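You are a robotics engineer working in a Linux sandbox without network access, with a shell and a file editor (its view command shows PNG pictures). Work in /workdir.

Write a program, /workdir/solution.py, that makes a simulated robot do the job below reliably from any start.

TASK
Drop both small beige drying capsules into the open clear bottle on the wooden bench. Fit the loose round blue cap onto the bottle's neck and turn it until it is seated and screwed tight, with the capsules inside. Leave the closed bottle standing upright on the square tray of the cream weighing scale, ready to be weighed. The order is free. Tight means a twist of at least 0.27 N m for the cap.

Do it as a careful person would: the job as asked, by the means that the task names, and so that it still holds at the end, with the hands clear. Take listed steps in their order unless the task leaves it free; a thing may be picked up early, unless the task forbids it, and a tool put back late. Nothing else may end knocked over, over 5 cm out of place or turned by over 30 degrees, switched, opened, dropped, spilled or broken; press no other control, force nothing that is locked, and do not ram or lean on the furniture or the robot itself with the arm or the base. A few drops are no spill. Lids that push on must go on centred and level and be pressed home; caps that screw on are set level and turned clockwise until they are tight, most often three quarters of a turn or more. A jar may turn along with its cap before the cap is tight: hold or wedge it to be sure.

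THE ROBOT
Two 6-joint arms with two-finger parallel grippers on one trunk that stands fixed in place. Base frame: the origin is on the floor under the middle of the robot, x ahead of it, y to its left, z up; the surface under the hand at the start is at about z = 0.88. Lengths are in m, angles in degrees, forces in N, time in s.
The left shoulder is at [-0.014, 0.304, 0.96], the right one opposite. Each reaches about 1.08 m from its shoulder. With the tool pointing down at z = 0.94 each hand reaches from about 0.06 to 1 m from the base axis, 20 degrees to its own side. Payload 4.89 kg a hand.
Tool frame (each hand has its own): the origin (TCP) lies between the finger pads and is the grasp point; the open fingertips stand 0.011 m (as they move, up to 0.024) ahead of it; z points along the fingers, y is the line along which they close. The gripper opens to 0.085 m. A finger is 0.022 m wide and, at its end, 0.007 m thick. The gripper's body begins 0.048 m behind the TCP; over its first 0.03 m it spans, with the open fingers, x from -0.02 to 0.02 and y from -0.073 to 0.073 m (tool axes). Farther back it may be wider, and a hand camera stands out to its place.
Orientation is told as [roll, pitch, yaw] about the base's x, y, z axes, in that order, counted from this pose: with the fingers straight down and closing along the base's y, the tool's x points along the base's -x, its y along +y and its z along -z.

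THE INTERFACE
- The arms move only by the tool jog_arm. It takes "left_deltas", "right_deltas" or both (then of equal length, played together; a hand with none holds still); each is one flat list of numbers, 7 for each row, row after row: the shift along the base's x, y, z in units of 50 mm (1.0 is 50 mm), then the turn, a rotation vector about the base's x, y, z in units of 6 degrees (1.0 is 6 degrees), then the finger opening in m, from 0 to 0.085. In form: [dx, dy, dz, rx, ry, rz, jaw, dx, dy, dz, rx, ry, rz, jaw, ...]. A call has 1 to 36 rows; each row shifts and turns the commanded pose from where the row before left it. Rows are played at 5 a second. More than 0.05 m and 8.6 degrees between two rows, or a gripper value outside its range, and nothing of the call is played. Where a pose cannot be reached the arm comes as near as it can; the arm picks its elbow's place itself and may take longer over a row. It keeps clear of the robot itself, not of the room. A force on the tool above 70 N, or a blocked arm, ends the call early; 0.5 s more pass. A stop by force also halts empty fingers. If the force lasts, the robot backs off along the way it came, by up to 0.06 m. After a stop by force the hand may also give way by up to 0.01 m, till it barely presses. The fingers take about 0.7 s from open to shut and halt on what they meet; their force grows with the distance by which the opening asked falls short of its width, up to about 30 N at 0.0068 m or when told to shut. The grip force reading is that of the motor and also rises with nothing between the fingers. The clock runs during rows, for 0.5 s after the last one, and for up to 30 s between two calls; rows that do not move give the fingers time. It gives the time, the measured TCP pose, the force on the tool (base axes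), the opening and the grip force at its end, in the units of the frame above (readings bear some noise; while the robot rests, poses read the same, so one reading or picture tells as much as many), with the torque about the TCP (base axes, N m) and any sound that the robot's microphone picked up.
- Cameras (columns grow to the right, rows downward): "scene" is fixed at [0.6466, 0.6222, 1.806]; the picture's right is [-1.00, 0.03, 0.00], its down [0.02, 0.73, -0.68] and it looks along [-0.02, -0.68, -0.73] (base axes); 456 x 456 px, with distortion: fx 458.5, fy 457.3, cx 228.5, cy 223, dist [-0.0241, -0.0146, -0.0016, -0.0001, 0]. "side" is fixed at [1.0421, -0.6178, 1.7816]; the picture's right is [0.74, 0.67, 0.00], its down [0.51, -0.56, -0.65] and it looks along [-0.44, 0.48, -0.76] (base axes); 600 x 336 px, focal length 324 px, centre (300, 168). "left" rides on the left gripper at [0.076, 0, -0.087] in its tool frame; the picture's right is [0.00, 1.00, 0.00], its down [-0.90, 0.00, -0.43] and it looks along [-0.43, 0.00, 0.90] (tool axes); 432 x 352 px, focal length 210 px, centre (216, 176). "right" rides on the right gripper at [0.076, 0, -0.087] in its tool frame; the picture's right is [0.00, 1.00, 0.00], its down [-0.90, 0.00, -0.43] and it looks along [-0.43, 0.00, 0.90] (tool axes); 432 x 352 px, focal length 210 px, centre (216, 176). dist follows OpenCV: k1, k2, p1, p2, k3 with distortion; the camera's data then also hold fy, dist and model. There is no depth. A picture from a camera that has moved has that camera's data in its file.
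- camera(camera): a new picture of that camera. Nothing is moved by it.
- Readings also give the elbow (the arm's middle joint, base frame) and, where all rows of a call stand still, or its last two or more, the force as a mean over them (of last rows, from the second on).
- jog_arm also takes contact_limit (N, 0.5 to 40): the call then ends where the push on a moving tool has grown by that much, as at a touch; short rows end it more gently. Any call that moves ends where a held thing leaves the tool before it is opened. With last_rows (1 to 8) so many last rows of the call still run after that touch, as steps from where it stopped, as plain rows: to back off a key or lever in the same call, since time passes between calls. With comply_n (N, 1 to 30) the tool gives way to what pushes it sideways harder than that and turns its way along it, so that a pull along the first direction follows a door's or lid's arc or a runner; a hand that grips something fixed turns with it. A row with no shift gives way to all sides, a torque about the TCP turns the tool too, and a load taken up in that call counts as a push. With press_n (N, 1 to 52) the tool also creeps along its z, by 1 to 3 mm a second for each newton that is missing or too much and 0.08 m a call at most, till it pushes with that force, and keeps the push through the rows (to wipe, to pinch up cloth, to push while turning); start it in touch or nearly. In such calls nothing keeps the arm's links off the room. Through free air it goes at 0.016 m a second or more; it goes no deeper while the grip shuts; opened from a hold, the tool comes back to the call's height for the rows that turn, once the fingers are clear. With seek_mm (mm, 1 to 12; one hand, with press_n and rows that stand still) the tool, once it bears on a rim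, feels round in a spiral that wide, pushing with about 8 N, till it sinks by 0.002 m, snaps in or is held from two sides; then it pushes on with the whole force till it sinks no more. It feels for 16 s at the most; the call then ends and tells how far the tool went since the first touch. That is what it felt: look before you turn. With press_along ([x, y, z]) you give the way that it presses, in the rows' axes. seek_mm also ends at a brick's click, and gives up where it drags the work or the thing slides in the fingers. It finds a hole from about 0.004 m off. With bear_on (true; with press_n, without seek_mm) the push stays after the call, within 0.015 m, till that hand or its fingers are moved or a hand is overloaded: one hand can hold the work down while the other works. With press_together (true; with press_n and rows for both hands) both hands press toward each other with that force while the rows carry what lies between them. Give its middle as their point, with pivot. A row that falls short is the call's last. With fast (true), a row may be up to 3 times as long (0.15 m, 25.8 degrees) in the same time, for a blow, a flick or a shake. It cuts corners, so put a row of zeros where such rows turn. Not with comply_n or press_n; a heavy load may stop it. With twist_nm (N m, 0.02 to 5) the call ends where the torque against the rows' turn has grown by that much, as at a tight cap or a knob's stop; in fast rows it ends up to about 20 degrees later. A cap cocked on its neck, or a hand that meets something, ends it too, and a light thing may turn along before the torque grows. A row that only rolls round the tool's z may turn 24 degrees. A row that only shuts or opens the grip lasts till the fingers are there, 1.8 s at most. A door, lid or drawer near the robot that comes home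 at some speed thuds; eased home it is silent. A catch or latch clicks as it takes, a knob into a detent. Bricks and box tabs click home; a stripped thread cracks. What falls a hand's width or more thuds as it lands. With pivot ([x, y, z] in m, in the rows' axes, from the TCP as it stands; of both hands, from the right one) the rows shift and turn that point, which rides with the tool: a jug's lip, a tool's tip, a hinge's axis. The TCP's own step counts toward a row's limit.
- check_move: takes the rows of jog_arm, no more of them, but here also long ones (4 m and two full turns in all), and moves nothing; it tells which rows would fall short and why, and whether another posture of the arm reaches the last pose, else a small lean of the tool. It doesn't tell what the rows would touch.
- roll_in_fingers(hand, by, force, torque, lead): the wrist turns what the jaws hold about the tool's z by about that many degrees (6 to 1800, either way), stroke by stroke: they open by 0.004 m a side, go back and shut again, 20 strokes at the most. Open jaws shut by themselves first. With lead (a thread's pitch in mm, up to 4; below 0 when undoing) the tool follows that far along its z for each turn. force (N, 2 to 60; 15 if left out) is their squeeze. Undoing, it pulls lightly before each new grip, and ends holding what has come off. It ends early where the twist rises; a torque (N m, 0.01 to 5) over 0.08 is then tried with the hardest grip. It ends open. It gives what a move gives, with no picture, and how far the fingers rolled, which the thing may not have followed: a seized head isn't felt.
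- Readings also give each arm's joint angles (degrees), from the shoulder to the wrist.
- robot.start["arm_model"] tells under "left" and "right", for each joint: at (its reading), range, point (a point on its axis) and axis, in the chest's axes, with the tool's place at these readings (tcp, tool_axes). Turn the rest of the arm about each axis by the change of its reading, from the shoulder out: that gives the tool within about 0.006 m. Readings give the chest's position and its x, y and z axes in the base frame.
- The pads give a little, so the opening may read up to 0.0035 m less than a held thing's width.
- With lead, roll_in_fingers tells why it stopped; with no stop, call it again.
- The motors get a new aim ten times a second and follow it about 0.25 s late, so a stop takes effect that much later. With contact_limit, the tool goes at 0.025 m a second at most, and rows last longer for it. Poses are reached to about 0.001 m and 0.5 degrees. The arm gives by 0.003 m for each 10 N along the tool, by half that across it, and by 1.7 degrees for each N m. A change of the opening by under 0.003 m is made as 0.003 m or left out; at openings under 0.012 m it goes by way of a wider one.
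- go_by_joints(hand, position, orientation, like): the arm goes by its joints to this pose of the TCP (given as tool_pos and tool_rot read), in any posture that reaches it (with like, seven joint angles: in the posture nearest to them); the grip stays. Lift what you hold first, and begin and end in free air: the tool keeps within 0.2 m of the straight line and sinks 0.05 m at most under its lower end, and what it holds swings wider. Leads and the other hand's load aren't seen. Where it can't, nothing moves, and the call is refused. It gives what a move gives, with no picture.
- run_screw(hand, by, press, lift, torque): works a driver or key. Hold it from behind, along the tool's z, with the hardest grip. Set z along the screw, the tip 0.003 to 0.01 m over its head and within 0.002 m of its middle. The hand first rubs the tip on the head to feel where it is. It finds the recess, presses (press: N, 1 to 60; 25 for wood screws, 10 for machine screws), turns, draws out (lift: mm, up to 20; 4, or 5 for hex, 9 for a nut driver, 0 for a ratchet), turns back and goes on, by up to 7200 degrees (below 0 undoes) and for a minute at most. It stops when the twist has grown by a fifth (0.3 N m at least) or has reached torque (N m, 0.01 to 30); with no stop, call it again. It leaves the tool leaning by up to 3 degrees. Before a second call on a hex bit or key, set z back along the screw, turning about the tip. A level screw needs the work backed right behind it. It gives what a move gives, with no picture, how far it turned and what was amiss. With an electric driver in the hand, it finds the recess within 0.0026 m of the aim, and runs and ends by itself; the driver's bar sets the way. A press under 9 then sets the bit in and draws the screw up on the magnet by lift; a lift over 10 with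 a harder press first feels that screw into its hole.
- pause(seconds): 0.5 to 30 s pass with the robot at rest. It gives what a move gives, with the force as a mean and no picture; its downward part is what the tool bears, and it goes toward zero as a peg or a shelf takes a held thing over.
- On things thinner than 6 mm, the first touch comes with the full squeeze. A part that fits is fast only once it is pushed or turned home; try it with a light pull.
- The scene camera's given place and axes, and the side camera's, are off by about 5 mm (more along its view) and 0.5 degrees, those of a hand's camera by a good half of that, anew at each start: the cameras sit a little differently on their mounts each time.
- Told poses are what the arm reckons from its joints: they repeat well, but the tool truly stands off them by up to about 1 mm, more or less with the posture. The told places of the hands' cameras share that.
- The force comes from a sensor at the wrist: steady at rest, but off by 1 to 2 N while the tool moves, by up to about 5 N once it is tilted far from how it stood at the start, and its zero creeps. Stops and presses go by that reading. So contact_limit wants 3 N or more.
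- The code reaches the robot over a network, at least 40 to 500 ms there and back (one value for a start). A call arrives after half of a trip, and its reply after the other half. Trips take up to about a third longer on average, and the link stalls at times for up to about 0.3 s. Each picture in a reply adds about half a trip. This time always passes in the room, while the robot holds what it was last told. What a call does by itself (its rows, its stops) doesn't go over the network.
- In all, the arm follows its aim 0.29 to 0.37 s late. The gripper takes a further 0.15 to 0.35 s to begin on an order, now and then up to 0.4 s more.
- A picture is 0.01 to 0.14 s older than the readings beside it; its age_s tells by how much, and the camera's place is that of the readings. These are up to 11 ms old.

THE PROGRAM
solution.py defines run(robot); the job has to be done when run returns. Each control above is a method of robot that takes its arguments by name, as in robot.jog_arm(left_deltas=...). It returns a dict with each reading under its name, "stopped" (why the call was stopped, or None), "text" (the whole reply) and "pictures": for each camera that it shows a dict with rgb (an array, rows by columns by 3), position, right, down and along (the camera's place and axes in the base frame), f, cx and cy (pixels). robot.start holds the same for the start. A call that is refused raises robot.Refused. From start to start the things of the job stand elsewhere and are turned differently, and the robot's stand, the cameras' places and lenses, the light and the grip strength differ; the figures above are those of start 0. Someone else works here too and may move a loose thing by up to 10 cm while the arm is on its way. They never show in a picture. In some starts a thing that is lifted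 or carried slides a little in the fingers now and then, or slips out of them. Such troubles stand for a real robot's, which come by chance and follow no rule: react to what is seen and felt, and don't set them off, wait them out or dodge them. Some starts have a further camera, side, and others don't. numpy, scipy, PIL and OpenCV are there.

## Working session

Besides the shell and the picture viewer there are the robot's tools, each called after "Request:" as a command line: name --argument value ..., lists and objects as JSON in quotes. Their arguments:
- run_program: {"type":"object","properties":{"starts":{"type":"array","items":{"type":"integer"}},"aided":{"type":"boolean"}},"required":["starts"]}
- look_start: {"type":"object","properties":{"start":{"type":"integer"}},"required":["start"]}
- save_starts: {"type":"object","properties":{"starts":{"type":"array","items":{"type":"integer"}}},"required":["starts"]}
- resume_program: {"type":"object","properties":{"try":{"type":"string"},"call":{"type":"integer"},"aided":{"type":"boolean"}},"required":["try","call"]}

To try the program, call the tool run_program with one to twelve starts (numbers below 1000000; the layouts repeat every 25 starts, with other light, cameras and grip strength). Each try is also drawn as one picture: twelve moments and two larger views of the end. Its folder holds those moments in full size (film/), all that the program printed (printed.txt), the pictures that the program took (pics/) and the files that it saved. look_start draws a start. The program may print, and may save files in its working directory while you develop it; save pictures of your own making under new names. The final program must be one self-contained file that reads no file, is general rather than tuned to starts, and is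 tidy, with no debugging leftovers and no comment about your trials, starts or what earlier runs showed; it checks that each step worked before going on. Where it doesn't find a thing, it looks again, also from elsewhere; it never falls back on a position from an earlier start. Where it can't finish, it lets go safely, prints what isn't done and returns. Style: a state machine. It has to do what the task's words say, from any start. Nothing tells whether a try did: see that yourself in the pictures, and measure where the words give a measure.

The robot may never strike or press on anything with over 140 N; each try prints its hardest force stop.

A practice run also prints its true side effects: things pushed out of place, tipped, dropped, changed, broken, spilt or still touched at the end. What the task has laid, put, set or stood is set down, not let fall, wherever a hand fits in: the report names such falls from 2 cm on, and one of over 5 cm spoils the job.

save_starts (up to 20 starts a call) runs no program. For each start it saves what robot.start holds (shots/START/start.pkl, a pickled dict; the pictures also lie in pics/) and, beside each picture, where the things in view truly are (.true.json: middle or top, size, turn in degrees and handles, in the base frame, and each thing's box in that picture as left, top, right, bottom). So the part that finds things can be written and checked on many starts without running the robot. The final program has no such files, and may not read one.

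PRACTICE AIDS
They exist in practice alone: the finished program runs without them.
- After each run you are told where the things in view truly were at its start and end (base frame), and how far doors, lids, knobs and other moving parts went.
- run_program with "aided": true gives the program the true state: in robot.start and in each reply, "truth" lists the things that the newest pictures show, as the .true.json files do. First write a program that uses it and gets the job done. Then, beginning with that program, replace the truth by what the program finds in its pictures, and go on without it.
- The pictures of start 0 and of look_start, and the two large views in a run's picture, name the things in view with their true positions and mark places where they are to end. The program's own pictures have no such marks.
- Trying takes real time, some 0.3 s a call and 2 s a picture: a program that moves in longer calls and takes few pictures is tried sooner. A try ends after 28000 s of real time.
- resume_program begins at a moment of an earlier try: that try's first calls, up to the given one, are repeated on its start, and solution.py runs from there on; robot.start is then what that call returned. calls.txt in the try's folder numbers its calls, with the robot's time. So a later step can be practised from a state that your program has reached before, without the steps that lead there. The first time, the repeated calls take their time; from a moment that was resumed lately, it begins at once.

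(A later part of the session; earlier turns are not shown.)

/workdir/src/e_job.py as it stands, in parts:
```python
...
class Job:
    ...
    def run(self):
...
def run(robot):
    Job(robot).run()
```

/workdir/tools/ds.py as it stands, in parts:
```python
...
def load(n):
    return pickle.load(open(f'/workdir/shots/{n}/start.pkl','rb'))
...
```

```bash
cd /workdir; cat > tools/tr.py <<'E'
"""tr.py RUN [n] : the calls just before each recover"""
import sys,pickle,subprocess
log=pickle.load(open(f'/workdir/runs/{sys.argv[1]}/rec.pkl','rb'))
n=int(sys.argv[2]) if len(sys.argv)>2 else 2
L={int(l.split()[0]):l for l in subprocess.run(['python3','/workdir/tools/tl.py',sys.argv[1],'1,9999'],capture_output=True,text=True).stdout.splitlines() if l.split()[0].isdigit()}
for i,e in enumerate(log):
    if e['call']=='pause' and e['tag']=='recover' and 'w85.' not in L[i-1][:0]:
        for k in range(i-n,i): print(L[k][:190])
        print()
E
python3 tools/tl.py 014_start4 stand_up,recover | sed -n '36,62p' | cut -c1-200; echo; python3 tools/tr.py 014_start5 2 | tail -n +10; python3 tools/tr.py 014_start6 1
```

```text
145 recover r  [ 560.1 -449.8 1160.2] [   0.6   78.3 -179.5] w84.8 F [-0.3 -1.2  3. ] Tz0.19  
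148 stand_up/inspect l  [ 617.2  239.3 1080.2] [ -0.1  -0.1 -18. ] w68.5 F [ 0.8 -0.6  0.6] Tz0.02  
149 stand_up/inspect/spot CAM l desicca[737.  68. 894.] sample [734.  82. 948.] desicca[736.  93. 894.] cap[609. 241. 893.]
150 stand_up/pick l  [ 605.   233.4 1080.1] [  0.4 -30.   59.9] w68.5 F [ 0.  -1.5  1.6] Tz0.11  
151 stand_up/pick/close_in l {'contact_limit': 5} [604.8 233.2 957.8] [  0.4 -30.   59.9] w68.5 F [ 0.6 -1.8  1.4] Tz0.18  
152 stand_up/pick/spot CAM l desicca[737.  68. 894.] sample [734.  82. 948.] desicca[736.  93. 894.] cap[609. 241. 893.]
153 stand_up/pick/close_in l {'contact_limit': 5} [603.9 234.2 908.8] [  0.4 -30.   59.9] w68.5 F [ 0.5 -1.9  1.6] Tz0.18  
154 stand_up/pick l  [603.9 234.2 908.9] [  0.4 -30.   59.9] w45.6 F [ 0.5 -1.6  1.6] Tz0.17  
155 stand_up l  [ 603.7  234.1 1079.8] [ -0.2 -30.   60.2] w45.6 F [ 0.2 -1.5  0.7] Tz0.12 [ 0.  -0.  18.3] 
156 stand_up l  [ 614.5  214.8 1080. ] [  0.3 -30.  -20.3] w45.6 F [ 0.1 -0.4  0.1] Tz0.04 [ 0.  -0.  18.3] 
157 stand_up l  [ 614.3  215.4 1080.5] [ -0.2  60.  -20.1] w45.6 F [ 0.   0.9 -0.5] Tz0.14 [ 0.  -0.  18.3] 
158 stand_up/set_down l  [616.6 214.5 953.1] [  0.6  57.8 -19.5] w45.6 F [-1.1  1.1  0.3] Tz0.14 [ 0.  -0.  18.3] stopped in row 15 (left hand): the arm was blocked (hand on something outside); the co
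159 recover r {'seconds': 2} [ 559.4 -449.4 1160.5] [   0.6   78.4 -179.5] w84.8 F [ 0.  -1.   3.2] Tz0.17  
160 recover/put_away/withdraw l  [ 618.9  214.6 1078.4] [ -0.3  58.  -20.2] w45.6 F [-0.2  0.6 -1.2] Tz0.07 [ 0.  -0.  18.3] 
161 recover/put_away l  [ 626.8  214.  1079.7] [  0.3  58.9 -19.7] w45.6 F [-0.2  0.8  0. ] Tz0.12 [ 0.  -0.  18.3] 
162 recover r {'seconds': 2} [ 560.  -449.7 1160.1] [   0.6   78.3 -179.5] w84.8 F [-0.1 -1.4  3.2] Tz0.22  
163 recover/put_away l  [ 627.1  215.2 1078.3] [ -0.2  59.3 -19.7] w45.6 F [-0.5  0.9 -0.4] Tz0.12 [ 0.  -0.  18.3] 
164 recover r {'seconds': 2} [ 560.1 -449.8 1160.1] [   0.6   78.3 -179.5] w84.8 F [ 0.  -1.1  3.1] Tz0.18  
165 recover/put_away l  [ 627.1  215.1 1078.5] [ -0.2  59.2 -19.7] w45.6 F [-0.4  0.8 -0.4] Tz0.10 [ 0.  -0.  18.3] 
186 recover r {'seconds': 2} [733.4  80.1 938.8] [  -4.    77.8 -154.1] w69.6 F [ 0.8 -0.4  3. ] Tz0.13 [-56.7   0.   12.8] 
187 recover/put_away/withdraw l  [ 733.    91.5 1080.2] [-0.1 59.8 90.8] w45.6 F [ 0.3  1.4 -2.2] Tz-0.10 [-2.8 -0.4 20.8] 
188 ver/put_away/let_go_of_bottle/park l  [ 359.8  500.3 1200. ] [0.1 0.1 0. ] w45.2 F [ 0.2 -0.6  0.5] Tz0.00 [-2.8 -0.4 20.8] 
189 recover/put_away/let_go_of_bottle r  [733.5  80.1 938.8] [  -3.8   77.8 -153.8] w85.3 F [ 0.6 -0.5  3.1] Tz0.13  
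190 put_away/let_go_of_bottle/withdraw r  [674.4  46.1 952.9] [  -1.6   78.  -151.7] w85.3 F [ 0.6 -0.2  2.8] Tz0.06  
191 put_away/let_go_of_bottle/withdraw r  [ 673.8   45.7 1110.5] [   1.5   77.7 -148.7] w85.3 F [ 0.5 -0.1  2.4] Tz0.07  
192 recover/put_away/use/park r  [ 560.8 -449.4 1159.7] [   0.1   78.1 -179.9] w84.8 F [-0.1 -1.   3. ] Tz0.17  
193 recover/put_away l  [ 374.6  231.6 1080.1] [ -0.8  59.7 -31.4] w45.2 F [-0.2  0.3  0.5] Tz0.10 [-2.8 -0.4 20.8] 

180 stand_up/pick/close_in l {'contact_limit': 5} [555.9 223.8 967.5] [ -0.2 -29.8 -39.7] w68.3 F [ 0.1  0.  -0.5] Tz-0.04  
181 stand_up/pick/spot CAM l desicca[364. 176. 924.] sample [366. 167. 948.] desicca[364. 170. 900.] cap[561. 218. 904.]

203 stand_up/pick/close_in l {'contact_limit': 5} [556.5 223.2 967.1] [ -0.1 -30.1 -40.7] w68.3 F [ 0.2 -0.6 -0.2] Tz0.00  
204 stand_up/pick/spot CAM l desicca[364. 176. 924.] sample [366. 167. 948.] desicca[364. 170. 900.] cap[561. 218. 904.]

281 carry_bottle r  [ 563.2  -30.4 1106.6] [   0.9   67.6 -150.5] w69.6 F [-5.   2.5 -1.8] Tz-0.63 [-56.7  -0.   13.1] 
282 carry_bottle r  [ 575.7  -42.9 1106.8] [   0.9   67.6 -150.5] w84.8 F [-4.9  2.   1.4] Tz-0.56  

304 stand_up/pick/spot CAM r desicca[625. 201. 892.] sample [626. 201. 914.] desicca[584. 192. 893.] cap[685. 214. 913.]
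305 stand_up/pick/close_in r {'contact_limit': 5} [623.  210.3 941.7] [  0.1 -18.1   1.7] w84.8 F [-0.5  0.7  0.8] Tz-0.05  stopped in row 9 (right hand): the force on the tool changed by as

322 stand_up/pick/spot CAM r desicca[625. 201. 892.] sample [626. 201. 914.] desicca[584. 192. 893.] cap[685. 214. 913.]
323 stand_up/pick/close_in r {'contact_limit': 5} [623.7 210.  941. ] [  0.  -18.1   1.8] w84.8 F [-0.5  0.4  0.6] Tz-0.05  stopped in row 10 (right hand): the force on the tool changed by a

31 pick_capsule/pick_upright/pick l  [ 277.  -371.5  968.9] [  0.   -0.4 -50. ] w45.2 F [0.9 0.  0.1] Tz-0.01  

46 drop_capsule/sight_bottle l  [ 314.2  139.8 1049.7] [  0.4 -33.  -47.8] w84.7 F [ 2.6  1.  -0.8] Tz-0.21  

69 _capsule/pick_upright/inspect/spot CAM r desicca[ 278. -373.  895.] sample [370.  18. 948.] desicca[247. 127. 889.]

82 _capsule/pick_upright/inspect/spot CAM r desicca[ 278. -373.  895.] sample [370.  18. 948.] desicca[247. 127. 889.] cap[430. 134. 893.]

145 pick_capsule/pick_upright/pick l  [ 278.3 -372.   964.8] [ -0.2   0.1 -50.3] w45.2 F [1.4 0.2 0. ] Tz-0.03  

165 pick_capsule/pick_upright/pick l  [ 277.6 -372.8  967.1] [  0.   -0.1 -50.1] w45.2 F [ 0.9 -0.5  0.1] Tz0.01  

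185 pick_capsule/pick_upright/pick l  [ 278.  -372.3  967.5] [ -0.1  -0.1 -50. ] w45.2 F [ 0.3 -0.5  0. ] Tz0.00  
```

```bash
cd /workdir && ls && cat build.sh && wc -l src/* && cat src/a_head.py src/b_motion.py
```

```text
build.sh
exp
pics
runs
shots
solution.py
src
start0
tools
view
#!/bin/bash
# build.sh [dev [extra.py]]
cd /workdir
if [ "$1" = dev ]; then cat src/*.py exp/rec.py exp/dev.py $2 > solution.py; else cat src/*.py > solution.py; fi
python3 -c "import ast;ast.parse(open('solution.py').read())" && wc -l solution.py
  100 src/a_head.py
  288 src/b_motion.py
  502 src/c_vision.py
   79 src/d_plan.py
  726 src/e_job.py
 1695 total
"""Drop two drying capsules into a bottle, screw its cap tight and stand it on the scale."""

import enum
import math
from dataclasses import dataclass, replace
from functools import cached_property

import cv2
import numpy as np
from scipy.ndimage import gaussian_filter1d
from scipy.optimize import least_squares
from scipy.spatial.transform import Rotation

# Sizes of the things, in m.
BENCH_Z = 0.88
BOTTLE_R, BOTTLE_H, NECK_R = 0.035, 0.136, 0.0187
MOUTH_Z = BENCH_Z + BOTTLE_H
CAPSULE_R, CAPSULE_H = 0.010, 0.030
CAP_R, CAP_H = 0.0235, 0.026
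CAP_SET, CAP_TIGHT = 0.133, 0.129       # the cap's middle over the bottle's foot: set on, and screwed down
TRAY_Z, TRAY_RIM_Z = 0.975, 1.013

# The part of the bench that the hands work on, and the part that is searched for what has fallen.
WORK_LOW, WORK_HIGH = np.array([0.19, -0.50]), np.array([0.84, 0.40])
SEARCH_LOW, SEARCH_HIGH = np.array([0.16, -0.60]), np.array([1.08, 0.55])

# The hands.
WIDE = 0.085            # widest opening of the fingers
CLEAR_Z = 1.08          # a hand with a small thing in it passes over the bottle at this height
SIDE_CLEAR_Z = 1.11     # and a hand that lies on its side at this one
HOLD_TILT = 78.0        # tilt of the hand that holds the bottle from the side
HOLD_HEIGHT = 0.058     # where it holds it, above the bottle's foot

UP = np.array([0.0, 0.0, 1.0])
FINGERS_DOWN = np.diag([-1.0, 1.0, -1.0])


@dataclass(frozen=True)
class Kind:
    """One of the job's things, taken as a cylinder, and how a hand takes it."""

    name: str
    radius: float
    height: float
    opening: float      # of the fingers, on the way to it
    rise: float         # when it stands: how far above its middle the pads take it
    lean: float         # when it has fallen: the hand's tilt,
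    lead: float         # and how far ahead of the TCP its middle is held


CAPSULE = Kind("capsule", CAPSULE_R, CAPSULE_H, 0.045, 0.006, -30, 0.022)
CAP = Kind("cap", CAP_R, CAP_H, 0.068, 0.001, -30, 0.018)
BOTTLE = Kind("bottle", BOTTLE_R, CAP_TIGHT + CAP_H / 2, WIDE, 0.0, -18, 0.003)


class Trouble(Exception):
    """A step did not work; the state machine decides how to go on."""


class Slipped(Trouble):
    """A held thing has left the fingers."""

    def __init__(self, kind, where):
        super().__init__(f"the {kind.name} slipped out of the fingers")
        self.kind, self.where = kind, where


def norm(vector):
    return float(np.linalg.norm(vector))


def heading(degrees):
    return np.array([math.cos(math.radians(degrees)), math.sin(math.radians(degrees)), 0.0])


def bearing(vector):
    return math.degrees(math.atan2(vector[1], vector[0]))


def nearest_turn(degrees, to):
    """The same direction, counted within half a turn of another."""
    return to + (degrees - to + 180) % 360 - 180


def at_height(point, z):
    return np.array([point[0], point[1], z])


def apart(a, b):
    """Horizontal distance between two points."""
    return math.hypot(a[0] - b[0], a[1] - b[1])


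def around(point, reach):
    """The stretch of the bench round a point."""
    return point[:2] - reach, point[:2] + reach


def within(point, low, high):
    return bool(np.all(point[:2] > low) and np.all(point[:2] < high))

# ---------------------------------------------------------------- moving

def tool_axes(yaw, tilt, roll=0.0):
    return Rotation.from_euler("xyz", [roll, tilt, yaw], degrees=True).as_matrix() @ FINGERS_DOWN


@dataclass(frozen=True)
class Pose:
    """A TCP pose whose fingers close level: tilted about their closing line, then yawed."""

    at: np.ndarray
    yaw: float = 0.0
    tilt: float = 0.0

    @property
    def axes(self):
        return tool_axes(self.yaw, self.tilt)

    def shifted(self, by):
        return replace(self, at=self.at + by)

    def lifted_to(self, z):
        return replace(self, at=at_height(self.at, z))

    def backed(self, distance):
        return self.shifted(-distance * self.axes[:, 2])

    def towards(self, goal, share):
        return Pose(self.at + share * (goal.at - self.at), self.yaw + share * (goal.yaw - self.yaw),
                    self.tilt + share * (goal.tilt - self.tilt))


class Chain:
    """Kinematics of one arm, from the robot's own model of it."""

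    def __init__(self, start, hand):
        model = start["arm_model"][hand]
        axes, origin = np.array(start["chest axes"]).T, np.array(start["chest position"])
        self.used = [i for i, axis in enumerate(model["axis"]) if norm(axis) > 0.5]
        self.rest = np.array(model["at"])[self.used]
        self.limits = np.array(model["range"])[self.used]
        self.points = np.array(model["point"])[self.used] @ axes.T + origin
        self.axes = np.array(model["axis"])[self.used] @ axes.T
        self.axes /= np.linalg.norm(self.axes, axis=1, keepdims=True)
        self.tcp = axes @ model["tcp"] + origin
        self.tool = Rotation.from_matrix(axes @ np.array(model["tool_axes"]).T).as_matrix()
        self.base = self.points[0]

    def forward(self, angles):
        """TCP, tool axes, and a point and the direction of each joint's axis."""
        turns = Rotation.from_rotvec(self.axes * (angles - self.rest)[:, None], degrees=True).as_matrix()
        turn, shift, points, axes = np.eye(3), np.zeros(3), [], []
        for point, axis, own in zip(self.points, self.axes, turns):
            points.append(turn @ point + shift)
            axes.append(turn @ axis)
            shift, turn = shift + turn @ (point - own @ point), turn @ own
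        return turn @ self.tcp + shift, turn @ self.tool, np.array(points), np.array(axes)

    def solve(self, pose):
        """Joint angles for a pose, well inside their ranges, or None.

        A hand that comes from the side has its wrist flipped, which keeps the wrist off the bench.
        """
        sideways = pose.tilt > HOLD_TILT - 3
        azimuth = bearing(pose.at - self.base)
        sense = self.axes[0][2]
        roll = 0.0 if sideways else sense * (azimuth - pose.yaw)
        wrist = -1 if sideways else 1
        angles = np.array([sense * azimuth - 15, 15, 100, 20 if sideways else 110, 90 * wrist, roll])
        goal = pose.axes
        for _ in range(30):
            tcp, tool, points, axes = self.forward(angles)
            miss = np.r_[pose.at - tcp, 0.3 * Rotation.from_matrix(goal @ tool.T).as_rotvec()]
            if norm(miss) < 3e-4:
                inside = np.all((angles > self.limits[:, 0] + 6) & (angles < self.limits[:, 1] - 6))
                bent = 14 < angles[2] < (147 if sideways else 156) and 25 < angles[4] * wrist < 155
                elbow = points[2]
                off_trunk = (elbow[0] > 0.0 or abs(elbow[1]) > 0.25) and (angles[0] < 65 if sideways else angles[1] > -41)
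                return angles if inside and bent and off_trunk else None
            jacobian = np.vstack([np.cross(axes, tcp - points).T, 0.3 * axes.T])
            step = np.degrees(jacobian.T @ np.linalg.solve(jacobian @ jacobian.T + 1e-4 * np.eye(6), miss))
            angles = angles + step * min(1.0, 25 / np.abs(step).max())
        return None

    def flipped(self, told):
        return told[self.used[4]] < 0

    def as_told(self, angles):
        told = np.zeros(7)
        told[self.used] = angles
        return told.tolist()


@dataclass
class Load:
    """What a hand holds."""

    kind: Kind
    width: float            # the fingers' opening on it
    place: np.ndarray       # a point on its axis, in the tool frame
    tilt: float             # the hand's tilt at which it can be set down
    below: float            # how far its underside then is under that point


class Arm:
    """One arm with its gripper and camera. Both arms share the newest readings."""

    def __init__(self, robot, name, readings, rest):
        self.robot, self.name, self.readings, self.rest = robot, name, readings, rest
        self.chain, self.eye, self.load = Chain(robot.start, name), Eye(self), None
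        self.opening = min(WIDE, self.width)
        self.yaw = readings[name + "_tool_rot"][2]

    @property
    def position(self):
        return np.array(self.readings[self.name + "_tool_pos"])

    @property
    def axes(self):
        roll, tilt, yaw = self.readings[self.name + "_tool_rot"]
        return tool_axes(yaw, tilt, roll)

    @property
    def pose(self):
        _, closing, fingers = self.axes.T
        yaw = nearest_turn(bearing(closing) - 90, self.yaw)
        return Pose(self.position, yaw, math.degrees(math.atan2(-fingers @ heading(yaw), -fingers[2])))

    @property
    def width(self):
        return self.readings[self.name + "_grip_width"]

    @property
    def force(self):
        return np.array(self.readings[self.name + "_contact_force"])

    @property
    def torque(self):
        return np.array(self.readings[self.name + "_torque"])

    @property
    def sideways(self):
        return self.chain.flipped(self.readings[self.name + "_joint angles"])

    @property
    def load_at(self):
        return self.position + self.axes @ self.load.place

    def reaches(self, *poses):
        return all(self.chain.solve(pose) is not None for pose in poses)

    def call(self, control, **arguments):
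        try:
            reply = getattr(self.robot, control)(**arguments)
        except self.robot.Refused as refusal:
            raise Trouble(f"the {self.name} arm refused a move: {refusal}") from refusal
        self.readings.update(reply)
        if self.load and ("left the tool" in (reply["stopped"] or "") or self.width < self.load.width - 0.005):
            kind, self.load = self.load.kind, None
            raise Slipped(kind, self.position)
        return reply

    def play(self, steps, **options):
        """Plays rows of (shift in m, rotation vector in degrees)."""
        rows = [[*(np.asarray(shift) / 0.05), *(np.asarray(turn) / 6), self.opening] for shift, turn in steps]
        return self.call("jog_arm", **{self.name + "_deltas": np.ravel(rows).tolist()}, **options)

    def grip(self, opening):
        self.opening = opening
        return self.play([(np.zeros(3), np.zeros(3))])

    def take(self, kind, width, point, tilt, below=0.0):
        """Closes the fingers on a thing of this width, firmly unless it is small."""
        self.grip(width - 0.008 if width < 0.03 else 0.0)
        if not width - 0.004 < self.width < width + 0.003:
            found = self.width
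            self.grip(min(WIDE, width + 0.025))
            raise Trouble(f"the fingers closed to {found * 1000:.0f} mm, which is not the {kind.name}")
        place = self.axes.T @ (point - self.position)
        self.load = Load(kind, self.width, place * [1, 0, 1], tilt, below)

    def release(self, opening):
        self.load = None
        self.grip(opening)

    def bearing_load(self, at, yaw):
        """The pose that has the held thing at a point, ready to be set down."""
        pose = Pose(at, yaw, self.load.tilt)
        return pose.shifted(-pose.axes @ self.load.place)

    def move(self, goal, speed=0.22, opening=None):
        """Goes straight to a pose through free air, easing in and out."""
        if opening is not None:
            self.opening = opening
        start = self.pose
        turn = math.hypot(goal.yaw - start.yaw, goal.tilt - start.tilt)
        rows = math.ceil(1.5 * max(norm(goal.at - start.at) / (speed / 5), turn / 8, 1.0))
        legs = math.ceil(rows / 34)
        rows = math.ceil(rows / legs)
        for leg in range(legs):
            start, end = self.pose, self.pose.towards(goal, 1 / (legs - leg))
            steps, at, axes = [], self.position, self.axes
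            for share in np.arange(1, rows + 1) / rows:
                pose = start.towards(end, share * share * (3 - 2 * share))
                steps.append((pose.at - at, Rotation.from_matrix(pose.axes @ axes.T).as_rotvec(degrees=True)))
                at, axes = pose.at, pose.axes
            reply = self.play(steps + [(np.zeros(3), np.zeros(3))])
            self.yaw = end.yaw
            if reply["stopped"] or norm(self.position - end.at) > 0.008:
                raise Trouble(f"the {self.name} hand did not get there: {reply['stopped'] or 'it fell short'}")

    def settle_on(self, goal):
        """Takes out what is left between the hand and a pose it has just gone to."""
        for _ in range(2):
            if norm(goal.at - self.position) > 0.0004:
                self.move(goal)

    def travel(self, goal, speed=0.22, opening=None):
        """Goes to a pose over the top of everything on the bench."""
        height = max(CLEAR_Z, min(self.position[2], goal.at[2]))
        if self.position[2] < height - 0.005:
            self.move(self.pose.lifted_to(height), speed)
        self.move(goal.lifted_to(max(height, goal.at[2])), speed, opening)
        if goal.at[2] < height:
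            self.move(goal, speed)

    def feel(self, shift, limit, step=0.003):
        """Shifts the hand until it touches something; tells whether it did."""
        rows = min(36, math.ceil(norm(shift) / step))
        return bool(self.play([(shift / rows, np.zeros(3))] * rows, contact_limit=limit)["stopped"])

    def turn(self, degrees, **options):
        """Turns the held thing about its upright axis; tells whether something stopped that."""
        rows, yaw = math.ceil(abs(degrees) / 5), self.pose.yaw
        pivot = at_height(self.axes @ self.load.place, 0).tolist()
        self.yaw = yaw + degrees / 2
        stopped = self.play([(np.zeros(3), UP * degrees / rows)] * rows, pivot=pivot, **options)["stopped"]
        self.yaw = self.pose.yaw
        return bool(stopped)

    def swing(self, goal):
        """Changes between the wrist's two postures, in free air."""
        angles = self.chain.solve(goal)
        if angles is None:
            raise Trouble(f"the {self.name} arm cannot reach its new posture")
        self.call("go_by_joints", hand=self.name, position=goal.at.tolist(), like=self.chain.as_told(angles),
                  orientation=[0.0, goal.tilt, nearest_turn(goal.yaw, 0)])
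        self.yaw = goal.yaw
        if norm(self.position - goal.at) > 0.01:
            raise Trouble(f"the {self.name} arm did not get into its new posture")


def hand_balls(opening):
    """The hand, its camera and the wrist as balls (x, y, z, radius) in the tool frame."""
    half = opening / 2
    balls = [(0, 0, -0.072, 0.026), (0, 0, -0.125, 0.050), (0, 0, -0.19, 0.046), (0, 0, -0.242, 0.065),
             (0.081, 0, -0.098, 0.032), (0.05, 0, -0.12, 0.02)]
    balls += [(*0.039 * heading(turn)[:2], -0.095, 0.012) for turn in range(0, 360, 30)]
    for side in (-1, 1):
        balls += [(x, side * (half + 0.005), z, 0.006) for x in (-0.006, 0.006) for z in (0.015, 0.003)]
        balls += [(0, side * (half + 0.010), -0.015, 0.013), (0, side * (half / 2 + 0.030), -0.040, 0.018),
                  (0, side * 0.052, -0.066, 0.021)]
    return np.array(balls, dtype=float)


def hand_posts(pose, opening):
    """A hand as upright posts, for the other hand to keep off."""
    balls = hand_balls(opening)
    centres = balls[:, :3] @ pose.axes.T + pose.at
    return np.c_[centres[:, :2], balls[:, 3], centres[:, 2] + balls[:, 3]].tolist()


def bottle_posts(at):
    """The bottle as upright posts (x, y, radius, top)."""
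    return [(at[0], at[1], radius, BENCH_Z + height)
            for radius, height in ((BOTTLE_R, 0.098), (0.029, 0.110), (0.021, BOTTLE_H))]


def clearance(pose, opening, posts):
    """Least gap between the hand at a pose and some upright posts."""
    balls, posts = hand_balls(opening), np.reshape(posts, (-1, 4))
    centres = balls[:, :3] @ pose.axes.T + pose.at
    beside = np.linalg.norm(centres[:, None, :2] - posts[None, :, :2], axis=2) - posts[:, 2]
    above = centres[:, None, 2] - posts[:, 3]
    gaps = np.where(above > 0, np.hypot(np.maximum(beside, 0), above), beside) - balls[:, 3:]
    return float(gaps.min(initial=1.0))
```

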